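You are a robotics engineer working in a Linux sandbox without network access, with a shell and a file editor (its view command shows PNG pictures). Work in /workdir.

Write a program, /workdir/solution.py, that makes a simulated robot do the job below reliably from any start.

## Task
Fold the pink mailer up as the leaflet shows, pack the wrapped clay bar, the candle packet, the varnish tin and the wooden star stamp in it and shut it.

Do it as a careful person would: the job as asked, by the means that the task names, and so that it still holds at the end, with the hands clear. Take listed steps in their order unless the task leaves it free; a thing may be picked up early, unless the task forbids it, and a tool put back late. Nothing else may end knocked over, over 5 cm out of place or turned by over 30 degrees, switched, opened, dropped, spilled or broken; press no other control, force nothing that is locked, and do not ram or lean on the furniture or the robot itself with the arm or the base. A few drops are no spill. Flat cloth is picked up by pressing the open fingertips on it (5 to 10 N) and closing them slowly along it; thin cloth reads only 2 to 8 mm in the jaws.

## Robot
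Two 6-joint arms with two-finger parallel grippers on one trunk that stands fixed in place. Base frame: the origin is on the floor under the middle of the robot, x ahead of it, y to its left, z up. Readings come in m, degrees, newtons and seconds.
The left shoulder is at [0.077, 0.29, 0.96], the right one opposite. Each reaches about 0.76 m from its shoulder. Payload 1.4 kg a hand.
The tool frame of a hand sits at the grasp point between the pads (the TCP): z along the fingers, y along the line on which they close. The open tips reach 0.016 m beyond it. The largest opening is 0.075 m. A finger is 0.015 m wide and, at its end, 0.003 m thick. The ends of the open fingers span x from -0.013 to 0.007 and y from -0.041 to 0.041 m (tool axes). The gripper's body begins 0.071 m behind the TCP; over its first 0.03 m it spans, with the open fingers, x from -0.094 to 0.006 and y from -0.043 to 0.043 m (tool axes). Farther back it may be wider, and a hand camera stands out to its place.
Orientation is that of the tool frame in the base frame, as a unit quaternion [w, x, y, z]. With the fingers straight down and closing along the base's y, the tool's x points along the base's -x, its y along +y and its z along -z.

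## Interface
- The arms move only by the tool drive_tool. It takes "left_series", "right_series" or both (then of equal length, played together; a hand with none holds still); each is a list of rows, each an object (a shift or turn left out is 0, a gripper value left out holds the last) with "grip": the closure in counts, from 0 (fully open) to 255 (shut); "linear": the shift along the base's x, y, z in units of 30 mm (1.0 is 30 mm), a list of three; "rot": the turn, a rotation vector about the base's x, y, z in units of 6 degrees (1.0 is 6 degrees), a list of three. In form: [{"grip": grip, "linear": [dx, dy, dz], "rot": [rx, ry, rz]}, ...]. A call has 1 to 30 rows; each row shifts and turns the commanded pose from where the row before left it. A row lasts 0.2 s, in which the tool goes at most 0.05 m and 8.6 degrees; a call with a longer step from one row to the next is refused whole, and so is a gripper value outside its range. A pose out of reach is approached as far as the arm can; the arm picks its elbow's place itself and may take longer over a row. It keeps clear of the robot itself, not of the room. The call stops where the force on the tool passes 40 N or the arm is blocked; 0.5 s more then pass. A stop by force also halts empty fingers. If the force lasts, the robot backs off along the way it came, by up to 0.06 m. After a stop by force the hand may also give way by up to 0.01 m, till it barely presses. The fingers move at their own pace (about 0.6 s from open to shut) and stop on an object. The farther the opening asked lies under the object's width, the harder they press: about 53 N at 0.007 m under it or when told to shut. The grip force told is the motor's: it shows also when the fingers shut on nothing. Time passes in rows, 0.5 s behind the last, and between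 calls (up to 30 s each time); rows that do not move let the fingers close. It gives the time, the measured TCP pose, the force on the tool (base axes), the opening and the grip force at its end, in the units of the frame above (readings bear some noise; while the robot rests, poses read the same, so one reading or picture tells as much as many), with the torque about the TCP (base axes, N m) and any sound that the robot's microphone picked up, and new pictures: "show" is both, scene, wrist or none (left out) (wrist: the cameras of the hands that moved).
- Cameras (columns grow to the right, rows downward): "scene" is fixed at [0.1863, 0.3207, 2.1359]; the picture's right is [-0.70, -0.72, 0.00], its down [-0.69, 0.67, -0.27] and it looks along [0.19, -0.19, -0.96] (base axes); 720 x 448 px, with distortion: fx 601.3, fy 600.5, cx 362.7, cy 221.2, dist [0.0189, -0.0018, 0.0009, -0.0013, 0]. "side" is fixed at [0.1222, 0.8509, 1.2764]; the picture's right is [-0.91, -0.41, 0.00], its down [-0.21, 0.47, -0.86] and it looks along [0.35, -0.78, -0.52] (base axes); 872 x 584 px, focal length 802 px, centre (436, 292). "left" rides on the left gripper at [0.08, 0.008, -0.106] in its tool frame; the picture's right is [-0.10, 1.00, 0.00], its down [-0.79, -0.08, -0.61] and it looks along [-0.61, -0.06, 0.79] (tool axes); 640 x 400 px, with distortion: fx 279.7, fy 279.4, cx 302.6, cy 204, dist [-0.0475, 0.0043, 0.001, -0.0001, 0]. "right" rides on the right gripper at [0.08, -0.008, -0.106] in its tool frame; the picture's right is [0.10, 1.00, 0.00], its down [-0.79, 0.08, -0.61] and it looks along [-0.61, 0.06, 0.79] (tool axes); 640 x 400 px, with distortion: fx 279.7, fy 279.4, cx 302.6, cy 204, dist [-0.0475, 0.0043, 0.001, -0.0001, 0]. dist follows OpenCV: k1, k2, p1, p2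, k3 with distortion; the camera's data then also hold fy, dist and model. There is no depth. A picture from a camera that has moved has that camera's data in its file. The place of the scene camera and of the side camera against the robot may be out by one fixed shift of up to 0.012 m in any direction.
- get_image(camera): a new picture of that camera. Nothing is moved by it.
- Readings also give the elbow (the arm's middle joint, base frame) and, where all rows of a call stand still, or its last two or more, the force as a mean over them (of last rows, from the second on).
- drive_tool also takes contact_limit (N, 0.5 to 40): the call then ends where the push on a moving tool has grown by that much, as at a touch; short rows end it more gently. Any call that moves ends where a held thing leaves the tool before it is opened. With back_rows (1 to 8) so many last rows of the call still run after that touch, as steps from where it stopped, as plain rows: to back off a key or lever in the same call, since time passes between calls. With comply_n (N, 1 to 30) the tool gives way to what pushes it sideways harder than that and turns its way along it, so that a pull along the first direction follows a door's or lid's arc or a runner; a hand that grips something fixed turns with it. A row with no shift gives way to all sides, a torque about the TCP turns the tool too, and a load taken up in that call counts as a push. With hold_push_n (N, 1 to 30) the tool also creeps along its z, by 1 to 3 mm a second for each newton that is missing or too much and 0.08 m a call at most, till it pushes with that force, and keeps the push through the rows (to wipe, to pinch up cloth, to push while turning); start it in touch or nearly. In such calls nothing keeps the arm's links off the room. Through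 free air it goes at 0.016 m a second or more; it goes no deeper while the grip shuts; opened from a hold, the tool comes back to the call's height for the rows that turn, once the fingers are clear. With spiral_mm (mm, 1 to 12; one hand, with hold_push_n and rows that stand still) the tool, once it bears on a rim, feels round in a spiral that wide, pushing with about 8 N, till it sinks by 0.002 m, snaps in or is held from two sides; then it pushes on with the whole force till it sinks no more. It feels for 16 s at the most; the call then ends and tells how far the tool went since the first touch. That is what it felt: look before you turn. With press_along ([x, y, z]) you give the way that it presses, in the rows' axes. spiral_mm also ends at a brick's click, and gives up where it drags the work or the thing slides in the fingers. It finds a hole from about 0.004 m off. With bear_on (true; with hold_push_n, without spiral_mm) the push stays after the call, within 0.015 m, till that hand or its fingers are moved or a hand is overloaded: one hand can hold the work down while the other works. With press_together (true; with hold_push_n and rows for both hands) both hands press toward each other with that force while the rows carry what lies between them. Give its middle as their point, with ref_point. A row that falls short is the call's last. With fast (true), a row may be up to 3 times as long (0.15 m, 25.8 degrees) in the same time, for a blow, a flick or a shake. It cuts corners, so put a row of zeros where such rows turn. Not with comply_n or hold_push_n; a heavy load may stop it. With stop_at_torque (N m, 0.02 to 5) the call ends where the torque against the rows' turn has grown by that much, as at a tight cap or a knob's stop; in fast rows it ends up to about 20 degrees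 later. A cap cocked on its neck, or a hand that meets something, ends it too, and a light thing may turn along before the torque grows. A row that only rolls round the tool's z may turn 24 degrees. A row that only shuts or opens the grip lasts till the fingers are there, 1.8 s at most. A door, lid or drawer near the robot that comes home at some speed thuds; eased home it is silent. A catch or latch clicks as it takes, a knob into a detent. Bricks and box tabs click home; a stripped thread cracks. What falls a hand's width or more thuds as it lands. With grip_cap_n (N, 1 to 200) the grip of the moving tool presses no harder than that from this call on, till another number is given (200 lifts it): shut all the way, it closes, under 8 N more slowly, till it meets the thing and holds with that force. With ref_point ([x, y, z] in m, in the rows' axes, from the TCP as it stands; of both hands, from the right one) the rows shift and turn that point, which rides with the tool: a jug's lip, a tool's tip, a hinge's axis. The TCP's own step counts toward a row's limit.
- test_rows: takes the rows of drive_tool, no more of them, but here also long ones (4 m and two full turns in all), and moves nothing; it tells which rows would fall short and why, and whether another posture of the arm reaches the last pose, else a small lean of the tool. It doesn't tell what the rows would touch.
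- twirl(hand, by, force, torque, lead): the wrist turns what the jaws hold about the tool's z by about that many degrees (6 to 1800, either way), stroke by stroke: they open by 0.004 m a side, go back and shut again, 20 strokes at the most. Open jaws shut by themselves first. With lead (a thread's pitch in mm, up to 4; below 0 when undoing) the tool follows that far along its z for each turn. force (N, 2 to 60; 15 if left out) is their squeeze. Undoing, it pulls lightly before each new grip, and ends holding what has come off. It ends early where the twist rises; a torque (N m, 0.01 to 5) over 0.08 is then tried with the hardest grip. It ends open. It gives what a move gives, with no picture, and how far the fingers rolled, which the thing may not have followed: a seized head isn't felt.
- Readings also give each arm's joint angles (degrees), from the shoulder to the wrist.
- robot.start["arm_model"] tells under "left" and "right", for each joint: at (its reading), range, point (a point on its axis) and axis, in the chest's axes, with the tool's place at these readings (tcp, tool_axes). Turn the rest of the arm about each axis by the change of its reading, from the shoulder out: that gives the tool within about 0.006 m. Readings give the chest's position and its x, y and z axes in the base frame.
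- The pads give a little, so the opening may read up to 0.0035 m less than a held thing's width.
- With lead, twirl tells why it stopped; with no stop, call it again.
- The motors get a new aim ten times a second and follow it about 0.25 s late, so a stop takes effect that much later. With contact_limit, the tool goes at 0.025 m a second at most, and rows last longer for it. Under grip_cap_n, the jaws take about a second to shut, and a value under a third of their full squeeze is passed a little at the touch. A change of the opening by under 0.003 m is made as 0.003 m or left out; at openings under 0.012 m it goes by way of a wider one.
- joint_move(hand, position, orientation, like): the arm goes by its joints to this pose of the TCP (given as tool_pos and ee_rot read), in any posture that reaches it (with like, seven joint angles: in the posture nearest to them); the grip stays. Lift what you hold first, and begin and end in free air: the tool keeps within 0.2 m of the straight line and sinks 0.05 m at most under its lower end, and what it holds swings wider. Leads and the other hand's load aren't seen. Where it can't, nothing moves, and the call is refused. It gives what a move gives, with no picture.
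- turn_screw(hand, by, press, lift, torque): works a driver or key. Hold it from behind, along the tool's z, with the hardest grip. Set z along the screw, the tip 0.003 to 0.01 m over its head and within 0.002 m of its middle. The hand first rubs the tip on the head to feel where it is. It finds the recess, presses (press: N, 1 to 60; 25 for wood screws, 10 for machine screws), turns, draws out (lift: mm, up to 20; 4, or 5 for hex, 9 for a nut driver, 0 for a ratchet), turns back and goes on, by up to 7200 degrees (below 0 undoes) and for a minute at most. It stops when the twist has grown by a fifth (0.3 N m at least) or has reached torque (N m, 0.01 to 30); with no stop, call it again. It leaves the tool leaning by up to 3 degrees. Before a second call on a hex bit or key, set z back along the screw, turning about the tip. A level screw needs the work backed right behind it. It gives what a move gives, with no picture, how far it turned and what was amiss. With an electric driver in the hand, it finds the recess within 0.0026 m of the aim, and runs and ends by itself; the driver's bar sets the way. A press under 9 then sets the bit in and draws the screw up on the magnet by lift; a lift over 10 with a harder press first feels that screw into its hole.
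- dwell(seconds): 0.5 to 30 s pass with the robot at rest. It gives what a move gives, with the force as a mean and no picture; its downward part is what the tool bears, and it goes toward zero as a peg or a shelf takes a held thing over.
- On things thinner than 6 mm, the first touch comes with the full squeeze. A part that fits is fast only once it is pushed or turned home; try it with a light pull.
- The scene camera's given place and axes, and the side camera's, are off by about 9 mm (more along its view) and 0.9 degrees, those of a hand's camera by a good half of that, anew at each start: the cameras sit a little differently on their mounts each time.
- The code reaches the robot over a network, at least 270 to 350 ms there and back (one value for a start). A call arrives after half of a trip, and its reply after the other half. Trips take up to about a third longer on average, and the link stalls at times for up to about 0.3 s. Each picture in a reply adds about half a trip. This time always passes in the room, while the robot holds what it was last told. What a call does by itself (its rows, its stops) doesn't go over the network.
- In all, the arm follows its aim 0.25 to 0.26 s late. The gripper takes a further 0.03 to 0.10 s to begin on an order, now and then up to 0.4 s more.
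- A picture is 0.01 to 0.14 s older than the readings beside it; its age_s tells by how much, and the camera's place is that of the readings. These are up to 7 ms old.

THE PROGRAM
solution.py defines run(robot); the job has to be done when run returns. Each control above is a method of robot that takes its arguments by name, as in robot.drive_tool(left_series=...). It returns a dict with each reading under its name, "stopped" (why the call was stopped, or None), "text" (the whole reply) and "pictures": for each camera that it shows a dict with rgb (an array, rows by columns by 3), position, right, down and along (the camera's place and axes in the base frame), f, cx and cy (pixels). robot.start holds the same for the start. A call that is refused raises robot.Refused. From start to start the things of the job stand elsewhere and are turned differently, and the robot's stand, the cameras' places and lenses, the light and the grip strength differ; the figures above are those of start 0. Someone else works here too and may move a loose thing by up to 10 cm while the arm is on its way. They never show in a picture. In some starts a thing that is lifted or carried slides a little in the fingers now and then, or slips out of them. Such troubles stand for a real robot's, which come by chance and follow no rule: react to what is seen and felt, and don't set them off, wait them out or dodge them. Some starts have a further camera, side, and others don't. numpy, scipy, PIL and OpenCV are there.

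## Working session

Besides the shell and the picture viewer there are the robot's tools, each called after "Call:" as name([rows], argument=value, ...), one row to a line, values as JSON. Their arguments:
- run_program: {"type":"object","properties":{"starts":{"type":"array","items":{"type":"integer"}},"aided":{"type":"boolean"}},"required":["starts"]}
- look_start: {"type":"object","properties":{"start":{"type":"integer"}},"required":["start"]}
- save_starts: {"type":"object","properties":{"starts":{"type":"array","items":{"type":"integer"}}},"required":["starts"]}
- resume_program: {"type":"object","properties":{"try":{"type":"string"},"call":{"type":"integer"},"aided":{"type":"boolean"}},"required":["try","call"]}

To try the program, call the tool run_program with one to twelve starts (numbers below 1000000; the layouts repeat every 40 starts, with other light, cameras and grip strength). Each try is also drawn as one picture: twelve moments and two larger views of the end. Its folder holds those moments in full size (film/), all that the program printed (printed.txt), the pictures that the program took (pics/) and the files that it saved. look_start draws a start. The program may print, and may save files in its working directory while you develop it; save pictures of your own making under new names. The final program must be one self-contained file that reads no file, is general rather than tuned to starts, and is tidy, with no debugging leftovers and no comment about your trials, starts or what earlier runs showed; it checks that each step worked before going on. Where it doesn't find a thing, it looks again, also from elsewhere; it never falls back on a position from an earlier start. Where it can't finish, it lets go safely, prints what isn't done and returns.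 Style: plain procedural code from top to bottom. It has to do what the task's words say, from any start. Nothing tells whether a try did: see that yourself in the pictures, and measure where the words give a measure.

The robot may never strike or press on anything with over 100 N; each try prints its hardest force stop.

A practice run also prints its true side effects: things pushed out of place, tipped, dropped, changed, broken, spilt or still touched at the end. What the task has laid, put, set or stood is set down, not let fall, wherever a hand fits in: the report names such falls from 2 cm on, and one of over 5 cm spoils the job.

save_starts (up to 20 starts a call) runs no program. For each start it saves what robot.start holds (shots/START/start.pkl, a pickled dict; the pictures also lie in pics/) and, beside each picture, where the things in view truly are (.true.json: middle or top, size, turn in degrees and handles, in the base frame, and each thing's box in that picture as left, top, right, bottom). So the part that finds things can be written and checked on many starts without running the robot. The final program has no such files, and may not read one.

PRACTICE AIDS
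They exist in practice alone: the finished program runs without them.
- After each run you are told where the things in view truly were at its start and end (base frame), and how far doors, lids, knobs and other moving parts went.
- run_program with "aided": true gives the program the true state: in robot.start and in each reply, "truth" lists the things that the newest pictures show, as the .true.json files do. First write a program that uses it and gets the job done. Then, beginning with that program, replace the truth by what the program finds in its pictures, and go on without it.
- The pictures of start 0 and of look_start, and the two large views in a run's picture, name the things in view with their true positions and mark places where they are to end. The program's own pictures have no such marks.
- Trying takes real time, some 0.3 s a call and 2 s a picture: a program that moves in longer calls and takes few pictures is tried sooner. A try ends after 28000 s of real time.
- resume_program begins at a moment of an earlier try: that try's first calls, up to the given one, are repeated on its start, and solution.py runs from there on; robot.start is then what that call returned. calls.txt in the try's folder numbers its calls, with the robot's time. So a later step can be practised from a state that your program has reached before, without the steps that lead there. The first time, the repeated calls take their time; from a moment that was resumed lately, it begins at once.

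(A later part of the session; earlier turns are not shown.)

```bash
cd /workdir && cat src/d_fold.py dev/hooks.py dev/build.py dev/dry.py dev/e3.py
```

```text
# ---------------------------------------------------------------- handling the card

CORNER = np.array([6.0, 0.0, 0.0])      # the corner of the shut fingertips that leads when they are pitched


def other(hand):
    return HANDS[1 - HANDS.index(hand)]


def work_with(hand):
    """The steps are written for the left hand; for the right one the mailer's frame is mirrored."""
    S["mirror"] = SIDE[hand]
    return hand, other(hand)


def at(x, y, z):
    return placed(S["box"], [S["mirror"] * x, y, z])


def along(x, y, z):
    return about_z(S["box"][2]) @ np.array([S["mirror"] * x, y, z], float)


def facing(heading, pitch=0.0, roll=0.0):
    return attitude(S["box"][2] + 90 + S["mirror"] * (heading - 90), pitch, S["mirror"] * roll)


def touch(point, axes, push=(0, 0, 0), part=CORNER, width=0.0, **manner):
    """A waypoint that brings a given part of the fingertips to a point."""
    return to(np.asarray(point, float) - axes @ part, axes, width, push, **manner)


def distance(hand, point):
    return np.linalg.norm((point - S[hand]["point"][0])[:2])


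def at_ease(hand, point):
    """The most upright attitude in which the arm reaches a point near the table with room to spare."""
    return attitude(bearing(point - S[hand]["point"][0]), max(8.0, (distance(hand, point) - 410) / 4.5))


def drive(hand, way, **pace):
    return move(**{hand: way}, **pace)


PRESS_SPOTS = np.array([(side * x, y, CARD) for side in (1, -1) for x, y in (
    (195, 30), (195, -30), (170, 0), (125, 35), (125, -35), (118, 85), (118, -85), (110, 180), (60, 200), (50, 250),
    (0, 250), (60, 140), (60, -90), (30, -90), (70, 0))])


def slide_blank(goal):
    """Press on the blank with both hands and carry it toward a pose, by one stroke."""
    box = S["box"]
    change = np.r_[goal[:2] - box[:2], wrap(goal[2] - box[2])]
    change /= np.ceil(max(abs(change[2]) / 65, 0.01))
    paths = np.array([placed(box + change * k, PRESS_SPOTS) for k in np.linspace(0, 1, 7)]).swapaxes(0, 1)
    usable = {hand: [path for path in paths if path[:, 0].min() > max(S["edge"] + 25, 290)
                     and max(distance(hand, p) for p in path) < 600] for hand in HANDS}
    pair = max(((a, b) for a in usable["left"] for b in usable["right"]), key=lambda ab: (ab[0] - ab[1])[:, 1].min())
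    ways, lifts = {}, {}
    for hand, path in zip(HANDS, pair):
        axes = at_ease(hand, max(path, key=lambda p: distance(hand, p)))
        drag = [2.6 * unit(b - a + 1e-6) - 7 * UP for a, b in zip(path, path[1:])]
        lifts[hand] = touch(path[0] + 60 * UP, axes, free=True)
        ways[hand] = ([touch(path[0] + 8 * UP, axes), touch(path[0], axes, -UP, step=2.5), touch(path[0], axes, -7 * UP), touch(path[0], axes, drag[0])]
                      + [touch(p, axes, f) for p, f in zip(path[1:], drag)]
                      + [touch(path[-1], axes, -4 * UP), touch(path[-1] + 6 * UP, axes), touch(path[-1] + 70 * UP, axes)])
    move(**lifts, step=45, swing=8)
    move(**ways, step=14, rest=2)
    S["box"] = box + change


def crease_torque(angle, length):
    """N mm that it takes to bend a fresh crease of this length so far."""
    return length / 186 * min(10 * angle, 88 + 2.7 * angle)


def ray(outward, angle):
    """The direction of a flap that has been raised by an angle, and the way that its end then moves."""
    c, s = np.cos(np.radians(angle)), np.sin(np.radians(angle))
    return c * outward + s * UP, c * UP - s * outward


def hold_down(hand, spot, axes, force=18.0):
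    drive(hand, touch(spot + 80 * UP, axes, free=True), step=45, swing=8)
    drive(hand, [touch(spot + 8 * UP, axes), touch(spot, axes, -UP, step=2.5), touch(spot, axes, -force * UP)], step=20)


def let_go(hand):
    tip = tip_meant(hand)[0]
    drive(hand, [to(tip, push=-3 * UP), to(tip + 8 * UP), to(tip + 80 * UP)], step=20)


def scoop(hand, edge, outward, press=4.5, width=50.0):
    """Get a finger under the cut edge of a flat flap; gives the means to place that finger.

    The fingertip is set flat against the edge and rocked on one corner, so that the other corner
    lifts the card by friction. Then the finger leans back and slips in."""
    lengthwise = np.cross(outward, UP)
    side = np.sign(lengthwise[0])

    def finger(point, pitch, lean, push=(0, 0, 0), toe=0.0, **manner):
        axes = turn(-lean * lengthwise) @ attitude(bearing(side * lengthwise) - side * toe, pitch)
        return touch(point, axes, push, np.array([7.0, side * width / 2, 0.0]), width, **manner)
    start = edge + 7 * outward + 25 * side * lengthwise
    firm = -press * outward - 1.5 * UP
    drive(hand, finger(start + 50 * UP, 0, 12, toe=5, free=True), step=45, swing=8)
    way = [finger(start + 8 * UP, 0, 12, toe=5), finger(start, 0, 12, -1.5 * UP, 5, step=2.5),
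           finger(edge + outward, 0, 12, firm - 1.5 * side * lengthwise, 5, step=4),
           finger(edge + outward, 12, 14, firm, 5), finger(edge + 0.5 * UP, 22, 25, firm),
           finger(edge - 2 * outward + 2 * UP, 25, 42, firm), finger(edge - 12 * outward + 7 * UP, 25, 45, -3 * outward + UP, step=2)]
    drive(hand, way[:3], step=20, swing=3, show='wrist'); rep(f'edge {angles()}', hand); snap(hand, 's2')
    for k in range(3, 7): drive(hand, way[k], swing=3, show='wrist'); rep(f'{k} {angles()}', hand); snap(hand, f's{k}')
    return finger


def wall_push(hinge, outward, angle, axes, force, reach=46.0):
    """A waypoint for the shut fingertips on the back of a wall that stands at an angle."""
    radial, onward = ray(outward, angle)
    return touch(hinge + reach * radial - 5 * onward, axes, force * onward)


def overfold(hand, hinge, outward, angles, attitude_at):
    """Push a wall over, adding whatever force the fingertips turn out to lack."""
    more = np.zeros(3)
    for angle in angles:
        way = [wall_push(hinge, outward, a, attitude_at(a), crease_torque(a, 186) / 47) for a in (angle - 8, angle)]
        for point in way:
            point["push"] += more
        drive(hand, way[angle == angles[-1]:], step=6, rest=1)
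        more += 0.6 * force_short(hand)
        rep(f'{angle} {more}', hand, pic='side')
    drive(hand, [wall_push(hinge, outward, a, attitude_at(a), max(0, a - 85) / 5.5) for a in range(angles[-1] - 12, 62, -12)], step=10)


# ======================= DEV
import sys, os, pickle, time
np.set_printoptions(precision=1, suppress=True, linewidth=220)
SHORT={'left wall top':'LT','left inner wall':'LI','left outer wall':'LO','left front ear':'LFE','left back ear':'LBE','front wall':'F','back wall':'B','left lid wing':'LW','right front ear':'RFE','lid':'LID','tuck flap':'TK','right lid wing':'RW','right back ear':'RBE','right outer wall':'RO','right wall top':'RT','right inner wall':'RI'}
D = dict(n=0, T={}, seen=[], quiet=True)
_call = call
def call(name, **arguments):
    reply = _call(name, **arguments)
    D['n'] += 1
    if reply.get('pictures') and reply.get('truth'):
        D['seen'] = [t['name'] for t in reply['truth']]
        for t in reply['truth']: D['T'][t['name']] = t
    ex = [l for l in reply['text'].split('\n') if l and not l.startswith(('left_','right_','clock','chest','left joints','right joints'))]
    if name != 'get_image' and ex: print('   !', D['n'], name, ' '.join(ex)[:260])
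    return reply
def dev_start(robot):
    sys.stdout = open('out.txt', 'w', buffering=1)
    for t in robot.start.get('truth') or []: D['T'][t['name']] = t
def checkpoint(name):
    keep = {k: ({a: b for a, b in v.items() if a not in ('views',)} if k in HANDS else v) for k, v in S.items() if k not in ('robot', 'reply', 'views')}
    pickle.dump((keep, D), open(f'ck_{name}.pkl', 'wb'))
    print(f'== checkpoint {name} call {D["n"]} clock {S["reply"]["clock"]:.0f}')
def restore(robot, run, name):
    sys.stdout = open('out.txt', 'w', buffering=1)
    keep, d = pickle.load(open(f'/workdir/runs/{run}/ck_{name}.pkl', 'rb'))
    S.clear(); S.update(keep); D.update(d); S.update(robot=robot, reply=robot.start)
    if 'clock' not in robot.start: call('dwell', seconds=0.5)
def tbox():
    m = D['T']['pink mailer']; return np.array([m['centre'][0]*1000, m['centre'][1]*1000, m['yaw']])
def angles():
    if 'pink mailer' not in D['T']: return ''
    m = D['T']['pink mailer']
    return f"M{tbox()} z{m['centre'][2]*1000-740:.0f} t{m['tilt']} " + ' '.join(f"{SHORT[n[12:]]}={D['T'][n]['now']:.0f}" for n in D['seen'] if n[12:] in SHORT and abs(D['T'][n]['now']) > 0.5)
def local(p, box=None):
    box = S['box'] if box is None else box
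    return (np.asarray(p) - [box[0], box[1], TABLE]) @ about_z(box[2])
def felt(h):
    arm = S[h]; q = read_joints(h); place, axes, points, lines = chain(arm, q)
    J = np.cross(lines, place + axes @ TIP - points) / 1000
    tau = np.radians(arm['aim'] - q - arm['bias']) * STIFFNESS
    w = 1 / (np.radians(arm['dead']) * STIFFNESS)
    return np.linalg.lstsq(J * w[:, None], tau * w, rcond=None)[0]
def rep(tag, *hands, pic=None, save=None):
    if pic:
        for c in pic.split():
            p = call('get_image', camera=c)['pictures'][c]
            if save: cv2.imwrite(f'{save}_{c}.png', p['rgb'][:, :, ::-1])
    o = f"[{D['n']}] {tag}"
    for h in hands:
        t, a = tip_now(h); m, b = tip_meant(h); Q = about_z(S['box'][2])
        o += f" |{h[0]} {local(t)} e{(t-m)@Q} F{(felt(h)@Q).round().astype(int)} R{(np.array(S['reply'][h+'_ft_force'])@Q).round().astype(int)} w{S['reply'][h+'_width']*1000:.0f}"
    print(o, '|', angles() if pic else '')
def B(x, y, z): return placed(S['box'], [x, y, z])
def V(x, y, z): return about_z(S['box'][2]) @ np.array([x, y, z], float)
def A(heading, pitch=0, roll=0): return attitude(S['box'][2] + heading, pitch, roll)
def fin(p, axes, side, width, push=(0,0,0), free=False, x=6.0):
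    """waypoint that puts a corner of one finger (side=+-1: tool y) at p (mailer frame)"""
    return to(B(*p) - axes @ [x, side * (width / 2 + 1.5), 0], axes, width, V(*push), free)
def fin_now(h, side, x=6.0):
    t, a = tip_now(h); return local(t + a @ [x, side * (S['reply'][h + '_width'] * 500 + 1.5), 0])
def arc(c, r, a):
    return c + r * np.cos(np.radians(a)), 1.5 + r * np.sin(np.radians(a))
def tsync(cam='scene'):
    """dev only: follow the true mailer pose"""
    if 'gauge' not in D: D['gauge'] = (S['box'].copy(), tbox()); return
    call('get_image', camera=cam)
    b0, t0 = D['gauge']; t = tbox(); da = b0[2] - t0[2]
    S['box'] = np.r_[b0[:2] + about_z(da)[:2, :2] @ (t[:2] - t0[:2]), t[2] + da]
_send = send
def send(aims, show=None):
    ok = _send(aims, show)
    if not ok and not D.get('tolerant'): raise RuntimeError('move fell short')
    return ok
def snap(cam, name):
    if cam in S['reply']['pictures']: cv2.imwrite(name + '.png', S['reply']['pictures'][cam]['rgb'][:, :, ::-1])
import sys,glob
src=''.join(open(f).read() for f in sorted(glob.glob('/workdir/src/*.py')))
open('/workdir/dev/sol.py','w').write(src)
if len(sys.argv)>1:
    src+=open('/workdir/dev/hooks.py').read()+open(sys.argv[1]).read()
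open('/workdir/solution.py','w').write(src)
"""dry run of solution.py (with hooks + experiment): perfect robot, reports joint room and ball gaps"""
import sys, pickle, os, numpy as np, traceback
os.makedirs('/workdir/tmp/dry', exist_ok=True); os.chdir('/workdir/tmp/dry')
G = {'__name__': 'x'}; exec(compile(open('/workdir/solution.py').read(), 'solution.py', 'exec'), G)
S, D = G['S'], G['D']; HANDS = G['HANDS']; worst = {}
def note(k, v, tag):
    if v < worst.get(k, (1e9,))[0]: worst[k] = (round(float(v), 1), tag)
def restore(robot, run, name):
    keep, d = pickle.load(open(f'/workdir/runs/{run}/ck_{name}.pkl', 'rb')); S.clear(); S.update(keep); D.update(d)
    S['reply'] = {'clock': 0, 'pictures': {}}
def where():
    return '>'.join(f'{f.name}:{f.lineno}' for f in traceback.extract_stack() if f.filename == 'solution.py' and f.name not in ('move', 'drive', 'send'))[-70:]
def send(aims, show=None):
    tag = where(); qs = {h: S[h].get('dry', S[h]['aim']) for h in HANDS}; ws = {h: S[h]['width'] for h in HANDS}
    for poses in zip(*aims.values()):
        for h, (p, a, w) in zip(aims, poses):
            qs[h] = G['solve'](S[h], p, a, qs[h])[0]; ws[h] = w; S[h]['dry'] = qs[h]; S[h]['sent'] = (p, a)
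            room = np.minimum(qs[h] - S[h]['limits'][:, 0], S[h]['limits'][:, 1] - qs[h]); note(f'room {h} J{room.argmin()+1}', room.min(), tag) if room.min() < 8 else 0
        b = {h: G['balls'](S[h], qs[h], ws[h]) for h in HANDS}
        g = G['gap_between'](*b.values()); i = np.unravel_index(g.argmin(), g.shape)
        if g.min() < 25: note(f'arms {tag[-30:]}', g.min(), str(tuple(map(int, i))))
        for h in aims:
            low = b[h][6:][b[h][6:, 2] - b[h][6:, 3] < 925]
            if len(low) and (low[:, 0] - low[:, 3]).min() < 185: note(f'body {h}', (low[:, 0] - low[:, 3]).min() - 170, tag)
    D['rows'] = D.get('rows', 0) + len(next(iter(aims.values())))
    for h in aims:
        t = G['balls'](S[h], S[h]['q'], S[h]['width'])[:-22]
        if (t[:, 2] - t[:, 3]).min() < 750: note(f'table {h}', (t[:, 2] - t[:, 3]).min() - 740, tag)
    return True
nothing = lambda *a, **k: None
G.update(restore=restore, send=send, rep=nothing, tsync=nothing, checkpoint=nothing, learn_friction=nothing, anchor=nothing, angles=lambda: '', call=lambda *a, **k: S['reply'],
         read_joints=lambda h: S[h]['q'].copy(), felt=lambda h: np.zeros(3), DRY=True, print=nothing)
try: G['run'](None)
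except Exception as e: print('FAIL', repr(e), [f'{f.name}:{f.lineno}' for f in traceback.extract_tb(e.__traceback__)][1:])
print('rows', D.get('rows'))
for k, v in worst.items(): print(' ', k, v)
def run(robot):
    restore(robot,'026_start13','B')
    holder, hand = work_with('left')
    hold_down(holder, at(0,15,3), facing(0,15,-35)); rep('hold',holder)
    checkpoint('hold')
    hinge, out = at(-55,-56.5,1.5), along(0,-1,0)
    finger=scoop(hand, at(-55,-115.2,0), out)
    for a in (25,45,60):
        radial,onward=ray(out,a)
        drive(hand,finger(hinge+46*radial-4*onward,25,45,crease_torque(a,186)/50*onward),step=5,show='wrist'); rep(f'{a} {angles()}',hand)
    rep('',pic='side',save='Q')
```

```bash
cd /workdir && cat src/b_see.py src/c_survey.py dev/e1.py dev/e2.py dev/mosaic.py; cat runs/033_start13/out.txt; ls runs/033_start13 runs/033_start13/*/ | head -60
```

```text
# ---------------------------------------------------------------- cameras

def view_of(name, picture):
    """A picture with its lens, and the best known place and axes of its camera."""
    view = dict(name=name, rgb=picture["rgb"].astype(np.float32), lens=np.array(picture.get("dist", [0.0] * 5)),
                focus=np.array([picture["f"], picture.get("fy", picture["f"])]),
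                centre=np.array([picture["cx"], picture["cy"]]))
    if name in HANDS:
        view["q"] = read_joints(name)
        view["pose"] = camera_pose(S[name], view["q"])
    else:
        view["pose"] = S.get(name + " pose") or (
            np.array(picture["position"]) * 1000, square_up(np.c_[picture["right"], picture["down"], picture["along"]]))
    smooth = cv2.GaussianBlur(view["rgb"], (0, 0), 0.7)
    view["pink"], view["grey"] = smooth[..., 0] - smooth[..., 1], smooth.mean(2)
    return view


def look(name):
    return view_of(name, call("get_image", camera=name)["pictures"][name])


def project(view, points, pose=None):
    place, axes = pose or view["pose"]
    c = (np.asarray(points, float) - place) @ axes
    depth = np.maximum(c[..., 2], 1.0)
    x, y = c[..., 0] / depth, c[..., 1] / depth
    k1, k2, p1, p2 = view["lens"][:4]
    r = np.minimum(x * x + y * y, 4.0)
    k = 1 + k1 * r + k2 * r * r
    return np.stack([x * k + 2 * p1 * x * y + p2 * (r + 2 * x * x),
                     y * k + p1 * (r + 2 * y * y) + 2 * p2 * x * y], -1) * view["focus"] + view["centre"]


def sample(image, pixels, outside=0.0):
    pixels = np.asarray(pixels, np.float32)
    return cv2.remap(image, pixels[..., 0], pixels[..., 1], cv2.INTER_LINEAR, borderValue=(outside,) * 3)


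def fit(errors, x, rounds=3, soft=1.0, plain=0):
    """Least squares that ignores outliers, except among the last `plain` errors; gives x and its covariance."""
    x = np.array(x, float)
    for _ in range(rounds):
        now = errors(x)
        slopes = np.array([errors(x + 0.01 * e) - now for e in np.eye(len(x))]).T / 0.01
        step = np.zeros(len(x))
        for widen in (4, 2, 1, 1):
            weight = 1 / np.sqrt(1 + ((now + slopes @ step) / soft / widen) ** 2)
            weight[len(now) - plain:] = 1
            weighted = slopes * weight[:, None]
            normal = weighted.T @ weighted + 1e-9 * np.eye(len(x))
            step = -np.linalg.solve(normal, weighted.T @ (now * weight))
        x += step
    return x, np.linalg.inv(normal)


# ---------------------------------------------------------------- the flat blank

HALF_OUTLINE = np.array([
    (0, -104.5), (7, -107.5), (10.5, -115.2), (91, -115.2), (92, -113.3), (117.8, -111.4), (143.3, -97.5),
    (143.3, -63), (139.5, -58.7), (153.5, -57.9), (153.5, -54.3), (217, -50.8), (217, -41), (219.7, -38.5),
    (219.7, -20.5), (217, -18), (217, 18), (219.7, 20.5), (219.7, 38.5), (217, 41), (217, 50.8), (153.5, 54.3),
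    (153.5, 57.9), (139.5, 58.7), (143.3, 63), (143.3, 97.5), (117.8, 111.4), (92, 113.3), (86, 117),
    (98.7, 122.6), (109.5, 131.2), (117.5, 140.2), (124.3, 149.3), (133, 164), (133, 200.7), (84, 217.5),
    (83, 224), (78.5, 226), (78.5, 254), (76.5, 262.5), (72, 269.8), (65, 275.2), (56, 277.4), (0, 277.4)])
OUTLINE = np.vstack([HALF_OUTLINE, (HALF_OUTLINE * [-1, 1])[-2:0:-1]])


def along_edges(corners, gap=4.0):
    """Points along the longer sides of an anticlockwise polygon, and the outward normal at each."""
    points, normals = [], []
    for a, b in zip(corners, np.roll(corners, -1, 0)):
        length = np.linalg.norm(b - a)
        if length >= 7:
            count, way = max(1, int((length - 3) / gap)), (b - a) / length
            points += [a + way * (1.5 + (i + 0.5) * (length - 3) / count) for i in range(count)]
            normals += [(way[1], -way[0])] * count
    return np.array(points), np.array(normals)


def placed(box, points):
    """From the mailer's frame to the robot's; box is its x, y and turn."""
    return np.asarray(points, float) @ about_z(box[2]).T + [box[0], box[1], TABLE]


def blank_edges(box):
    points, normals = along_edges(OUTLINE)
    rim = np.c_[points, np.full(len(points), CARD)]
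    outward = np.c_[normals, np.zeros(len(points))]
    return placed(box, rim), outward @ about_z(box[2]).T, np.cross(outward, UP) @ about_z(box[2]).T


def find_edges(view, edges, pose, reach):
    """For each point of an outline, the nearest step from pink to not pink across it."""
    points, outward, along = edges
    pixels = project(view, points, pose)
    way = project(view, points + along, pose) - pixels
    across = np.c_[way[:, 1], -way[:, 0]] / (np.linalg.norm(way, axis=1)[:, None] + 1e-9)
    across *= np.sign((across * (project(view, points + outward, pose) - pixels)).sum(1))[:, None]
    offsets = np.arange(-reach - 4, reach + 4.01, 0.5)
    line = pixels[:, None] + offsets[None, :, None] * across[:, None]
    pink, grey = sample(view["pink"], line), sample(view["grey"], line)
    drop = pink[:, 6:-10] - pink[:, 10:-6]
    clean = (pink[:, 2:-14] > 20) & (pink[:, 14:-2] < 0.55 * pink[:, 2:-14]) & (grey[:, 16:] > 0.42 * grey[:, :-16])
    offsets = offsets[8:-8]
    score = np.where(clean, drop, 0) * (1 - 0.3 * np.abs(offsets) / reach)
    best, rows = np.clip(score.argmax(1), 1, len(offsets) - 2), np.arange(len(points))
    a, b, c = drop[rows, best - 1], drop[rows, best], drop[rows, best + 1]
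    found = pixels + (offsets[best] + 0.5 * np.clip(0.5 * (a - c) / np.minimum(a - 2 * b + c, -1e-3), -1, 1))[:, None] * across
    ahead = (points - pose[0]) @ pose[1]
    good = (score[rows, best] > 7) & (np.hypot(ahead[:, 0], ahead[:, 1]) < 1.6 * ahead[:, 2])
    good &= ((found > 4) & (found < np.array(view["pink"].shape[::-1]) - 5)).all(1)
    return good, found[good], across[good]


def fit_camera(view, box, reaches, spread):
    """Turn and shift a camera till the blank's outline fits its picture; gives the pose and the edges met."""
    edges, (place, axes), x = blank_edges(box), view["pose"], np.zeros(6)
    for reach in reaches:
        good, found, across = find_edges(view, edges, (place + x[3:], turn(x[:3]) @ axes), reach)
        if good.sum() < 30:
            return None

        def errors(x):
            missed = project(view, edges[0][good], (place + x[3:], turn(x[:3]) @ axes)) - found
            return np.r_[(missed * across).sum(1), x / spread * reach / 2]
        x = fit(errors, x, 1, max(0.4, reach / 6), 6)[0]
    close = np.abs(errors(x)[:-6]) < 1
    if close.sum() < max(60, 0.7 * len(close)):
        return None
    return (place + x[3:], turn(x[:3]) @ axes), (np.nonzero(good)[0][close], found[close], across[close])


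def from_above(view, image, gap, height, outside=0.0):
    """The table as a map: rows run along x and columns along y."""
    xs, ys = np.arange(-50, 1000, gap), np.arange(-800, 800, gap)
    grid = np.stack(np.meshgrid(xs, ys, [TABLE + height], indexing="ij"), -1)[:, :, 0]
    return sample(image, project(view, grid), outside), xs, ys


def pinkness(view):
    """1 on the mailer's colour, -1 on the table and its like, 0 on what may hide either."""
    red, green, blue = np.moveaxis(cv2.GaussianBlur(view["rgb"], (0, 0), 1.0) + 1, 2, 0)
    pink = (red > 1.22 * green) & (red > 70) & (blue > 0.8 * green) & (blue < 0.95 * red)
    return np.where(pink, 1.0, np.where((red > 75) & (red < 1.17 * green) & (red < 215), -1.0, 0.0)).astype(np.float32)


def search_blank(view, gap=6.0):
    """The best match of the flat blank anywhere on the table: its pose, and the share of it that is seen."""
    chart, xs, ys = from_above(view, pinkness(view), gap, CARD)
    half = int(300 / gap)
    chart = cv2.copyMakeBorder(chart, half, half, half, half, cv2.BORDER_CONSTANT)
    best = (-1.0, None)
    for angle in range(-180, 180, 5):
        shape = np.zeros((2 * half + 1, 2 * half + 1), np.float32)
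        corners = (OUTLINE @ about_z(angle)[:2, :2].T / gap + half)[:, ::-1]
        cv2.fillPoly(shape, [np.round(corners * 8).astype(np.int32)], 1.0, shift=3)
        match = cv2.matchTemplate(chart, shape, cv2.TM_CCORR) / shape.sum()
        i, j = np.unravel_index(match.argmax(), match.shape)
        best = max(best, (match[i, j], (xs[i], ys[j], angle)))
    return np.array(best[1], float), best[0]


def fit_blank(views, box, reaches=(12, 8, 5, 3, 2)):
    """Shift and turn the flat blank till its outline fits the pictures; None where it does not."""
    rim = blank_edges((0, 0, 0))[0] - [0, 0, TABLE]
    for reach in reaches:
        met = [(view, *find_edges(view, blank_edges(box), view["pose"], reach)) for view in views]
        if sum(good.sum() for _, good, _, _ in met) < 40:
            return None

        def errors(x):
            return np.concatenate([((project(view, placed(x, rim[good])) - found) * across).sum(1)
                                   for view, good, found, across in met])
        box = fit(errors, box, 1, max(0.5, reach / 6))[0]
    return box if (np.abs(errors(box)) < 2).mean() > 0.6 else None


# ---------------------------------------------------------------- calibration

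FINGER_CORNERS = np.array([[6.3, -39.0, 15.8], [6.3, 39.0, 15.8]])


def find_fingertip(grey, guess):
    """The peak of the dark finger near a pixel."""
    left, top = int(guess[0]) - 40, int(guess[1]) - 45
    patch = cv2.resize(grey[top:top + 95, left:left + 80], None, fx=4, fy=4)
    dark, light = np.percentile(patch, 6), np.percentile(patch, 65)
    count, labels, stats, _ = cv2.connectedComponentsWithStats((patch < (dark + light) / 2).astype(np.uint8))
    if count < 2 or light < 1.5 * dark:
        return None
    finger = 1 + np.argmax(stats[1:, cv2.CC_STAT_AREA])
    peak = stats[finger, cv2.CC_STAT_TOP]
    columns = np.nonzero(labels[peak + 4:peak + 12] == finger)[1]
    if peak < 2 or not 3 < len(columns) / 32 < 12:
        return None
    return np.array([left + (columns.mean() + 0.5) / 4 - 0.5, top + (peak + 1) / 4 - 0.5])


def mounted(arm, cal):
    return arm["mount"][0] + cal[15:18], turn(cal[12:15]) @ arm["mount"][1]


def find_fingertips(hand, views):
    """The open fingertips' pixels; the brightest of several pictures has a clean background."""
    grey = np.max([view["grey"] for view in views], 0)
    tips = [find_fingertip(grey, guess) for guess in project(views[0], FINGER_CORNERS, S[hand]["mount"])]
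    return None if tips[0] is None or tips[1] is None else np.array(tips)


def calibrate(sightings, fingertips, box):
    """Fit both arms' errors and the blank's pose to the edges that the hands' cameras met."""
    rim = blank_edges((0, 0, 0))[0] - [0, 0, TABLE]

    def errors(x):
        parts, cals = [], dict(zip(HANDS, (x[:18], x[18:36])))
        for view, (index, found, across) in sightings:
            pose = camera_pose(S[view["name"]], view["q"], cals[view["name"]])
            missed = ((project(view, placed(x[36:], rim[index]), pose) - found) * across).sum(1)
            parts.append(missed * np.sqrt(12 / len(index)))
        for hand, (view, pixels) in fingertips.items():
            parts.append((project(view, FINGER_CORNERS, mounted(S[hand], cals[hand])) - pixels).ravel() / 0.4)
        return np.concatenate(parts + [x[:18] / CAL_SPREAD, x[18:36] / CAL_SPREAD])
    x = fit(errors, np.r_[S["left"]["cal"], S["right"]["cal"], box], 3, 2.0, 36 + 4 * len(fingertips))[0]
    S["left"]["cal"], S["right"]["cal"] = x[:18], x[18:36]
    return x[36:]


# ---------------------------------------------------------------- getting to know the room

SIDE = {"left": 1, "right": -1}
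# For the left hand: heading off the arm's own, pitch, roll, and the camera's distance from what it looks at.
SURVEY = [(95, -22, -12, 300), (55, 8, 10, 240), (15, 28, -20, 210), (-10, 15, 22, 200),
          (-30, 40, 0, 200), (-65, 20, 20, 210), (-100, -15, 12, 260)]


def bearing(v):
    return np.degrees(np.arctan2(v[1], v[0]))


def aside(hand):
    return to(np.array([260.0, 470.0 * SIDE[hand], 980.0]), attitude(-10 * SIDE[hand], 15), free=True)


def stand_aside(*hands):
    move(**{hand: [to(np.r_[tip_meant(hand)[0][:2], max(tip_meant(hand)[0][2], 900)]), aside(hand)] for hand in hands},
         step=45, swing=8)


def viewpoint(hand, target, heading, pitch, roll, distance):
    """A waypoint from which the hand's camera sees the target, or None."""
    arm = S[hand]
    axes = attitude(bearing(target - arm["point"][0]) + heading * SIDE[hand], pitch, roll * SIDE[hand])
    tip = target - distance * axes @ arm["mount"][1][:, 2] - axes @ (arm["mount"][0] - TIP)
    tip[2] = max(tip[2], TABLE + 55)
    tip[0] += max(0, 260 - (tip + axes @ (arm["mount"][0] - TIP))[0])
    for inward in (0, 40, 80):
        nearer = tip + inward * unit(np.r_[arm["point"][0][:2] - tip[:2], 0])
        if joints_for(arm, nearer, axes)[1] > 6:
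            return to(nearer, axes, OPEN, free=True)
    return None


def glance(hand, way, **pace):
    """Move a hand and take its camera's picture there."""
    move(**{hand: way}, rest=2, show="wrist", **pace)
    learn_friction(hand)
    return view_of(hand, S["reply"]["pictures"][hand]) if hand in S["reply"]["pictures"] else look(hand)


def survey(box):
    """Look at the flat blank from many sides with each hand, to learn its pose and the arms' errors."""
    sightings, fingertips = [], {}
    for hand in HANDS:
        views = []
        for stance in SURVEY:
            way = viewpoint(hand, placed(box, [0, 40, 0]), *stance)
            if way is None:
                continue
            views.append(glance(hand, way, step=45, swing=8))
            known = sum(view["name"] == hand for view, _ in sightings)
            spread = np.array([2, 2, 2, 6, 6, 6]) if known > 1 else np.array([5, 5, 5, 20, 20, 20])
            seen = fit_camera(views[-1], box, (30, 20, 12, 6, 3, 3), spread)
            if seen is None and not known:
                guess = search_blank(views[-1])[0]
                seen = fit_camera(views[-1], guess, (30, 20, 12, 6, 3, 3), spread)
                box = guess if seen else box
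            if seen:
                sightings.append((views[-1], seen[1]))
                box = calibrate(sightings, fingertips, box)
        pixels = find_fingertips(hand, views)
        if pixels is not None:
            fingertips[hand] = (views[0], pixels)
            box = calibrate(sightings, fingertips, box)
        S[hand]["views"] = views
        print(hand, len(views), sum(view["name"] == hand for view, _ in sightings), pixels is not None, box, S[hand]["cal"])
        stand_aside(hand)
    return box
def run(robot):
    dev_start(robot)
    set_up_arms(robot)
    for h in HANDS: anchor(h)
    stand_aside(*HANDS)
    scene = look('scene')
    box, share = search_blank(scene)
    box = fit_blank([scene], box)
    print('scene', box, share, tbox())
    S['box'] = survey(box)
    print('hand', S['box'], tbox(), [S[h]['dead'].round(2).tolist() for h in HANDS], [S[h]['bias'].round(2).tolist() for h in HANDS])
    pickle.dump({h: [{k: (v.astype(np.uint8) if k=='rgb' else v) for k, v in w.items() if k not in ('pink','grey')} for w in S[h]['views']] for h in HANDS}, open('views.pkl','wb'))
    checkpoint('cal')
def run(robot):
    restore(robot,'009_start13','cal'); tsync(); S['edge']=352+S['box'][0]-tbox()[0]
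    goal=np.array([S['edge']+130,-80,0.])
    for k in range(4):
        slide_blank(goal); o=S['box']
        tsync('scene'); print('meant',o,'true',S['box'])
        if abs(wrap(S['box'][2]))<5: break
    checkpoint('B')
    rep('',pic='scene side',save='B')
import sys,cv2,numpy as np
# usage: out cols scale [crop x0,y0,x1,y1 or -] files...
out,cols,sc,crop=sys.argv[1],int(sys.argv[2]),float(sys.argv[3]),sys.argv[4]
ims=[]
for f in sys.argv[5:]:
    im=cv2.imread(f)
    if crop!='-':
        a=[int(x) for x in crop.split(',')]; im=im[a[1]:a[3],a[0]:a[2]]
    im=cv2.resize(im,None,fx=sc,fy=sc,interpolation=cv2.INTER_AREA if sc<1 else cv2.INTER_CUBIC)
    cv2.putText(im,f.split('/')[-1][:-4],(4,16),0,0.55,(0,255,255),1,cv2.LINE_AA); ims.append(im)
H=max(i.shape[0] for i in ims);W=max(i.shape[1] for i in ims)
ims=[cv2.copyMakeBorder(i,0,H-i.shape[0],0,W-i.shape[1],0) for i in ims]
while len(ims)%cols: ims.append(np.zeros_like(ims[0]))
cv2.imwrite(out,np.vstack([np.hstack(ims[i:i+cols]) for i in range(0,len(ims),cols)]))
[57] hold |l [ 0.2 19.7  0. ] e[-5.5  3.8 -4.1] F[  0  -1 -18] R[-2  3 21] w0 | 
== checkpoint hold call 57 clock 126
[59] edge M[481. -65.  -1.] z1 t0  |r [-44.4 -87.1   7.5] e[5.9 4.2 2.3] F[-2  5 -5] R[ 3 -4  1] w50 | 
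[60] 3 M[481. -65.  -1.] z1 t0  |r [-54.3 -87.7   9.4] e[-3.8  4.2  1.9] F[ 2  5 -6] R[ 1 -3  1] w50 | 
[61] 4 M[481. -65.  -1.] z1 t0  |r [-51.9 -90.4  15.1] e[-3.3  3.3  1.7] F[0 3 3] R[ 0 -2  2] w50 | 
[62] 5 M[481. -65.  -1.] z1 t0 F=1 |r [-52.2 -95.1  19.9] e[-3.4  1.5 -1. ] F[0 3 2] R[-1 -3  4] w50 | 
[63] 6 M[481. -65.  -1.] z1 t0 F=1 |r [-51.8 -94.3  20.9] e[-3.1 -6.6 -5.8] F[0 5 3] R[-1 -7  4] w50 | 
[64] 25 M[481. -65.  -1.] z1 t0 F=1 |r [-49.  -81.1  43.8] e[-0.2  3.2  6.8] F[0 1 1] R[ 0  1 -1] w50 | 
[65] 45 M[481. -65.  -1.] z1 t0 F=1 |r [-40.5 -66.9  66.8] e[ 8.2  9.4 15.8] F[-1  1  0] R[-1  0 -1] w50 | 
[66] 60 M[481. -65.  -1.] z1 t0 F=1 |r [-40.6 -53.9  77.4] e[ 8.1 13.5 18.4] F[0 2 0] R[-1  0 -1] w50 | 
[67]  | M[481. -65.  -1.] z1 t0 F=1
runs/033_start13:
Q_side.png
calls.txt
ck_hold.pkl
film
film.png
out.txt
pics
printed.txt
s2.png
s3.png
s4.png
s5.png
s6.png
solution.py

runs/033_start13/film/:
00_120s.png
01_120s.png
02_120s.png
03_120s.png
04_127s.png
05_127s.png
06_135s.png
07_135s.png
08_143s.png
09_143s.png
10_146s.png
11_146s.png

runs/033_start13/pics/:
076_scene.json
076_scene.png
081_right.json
081_right.png
082_right.json
082_right.png
083_right.json
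083_right.png
085_right.json
085_right.png
086_right.json
086_right.png
087_right.json
087_right.png
088_right.json
088_right.png
090_right.json
090_right.png
091_side.json
091_side.png
```

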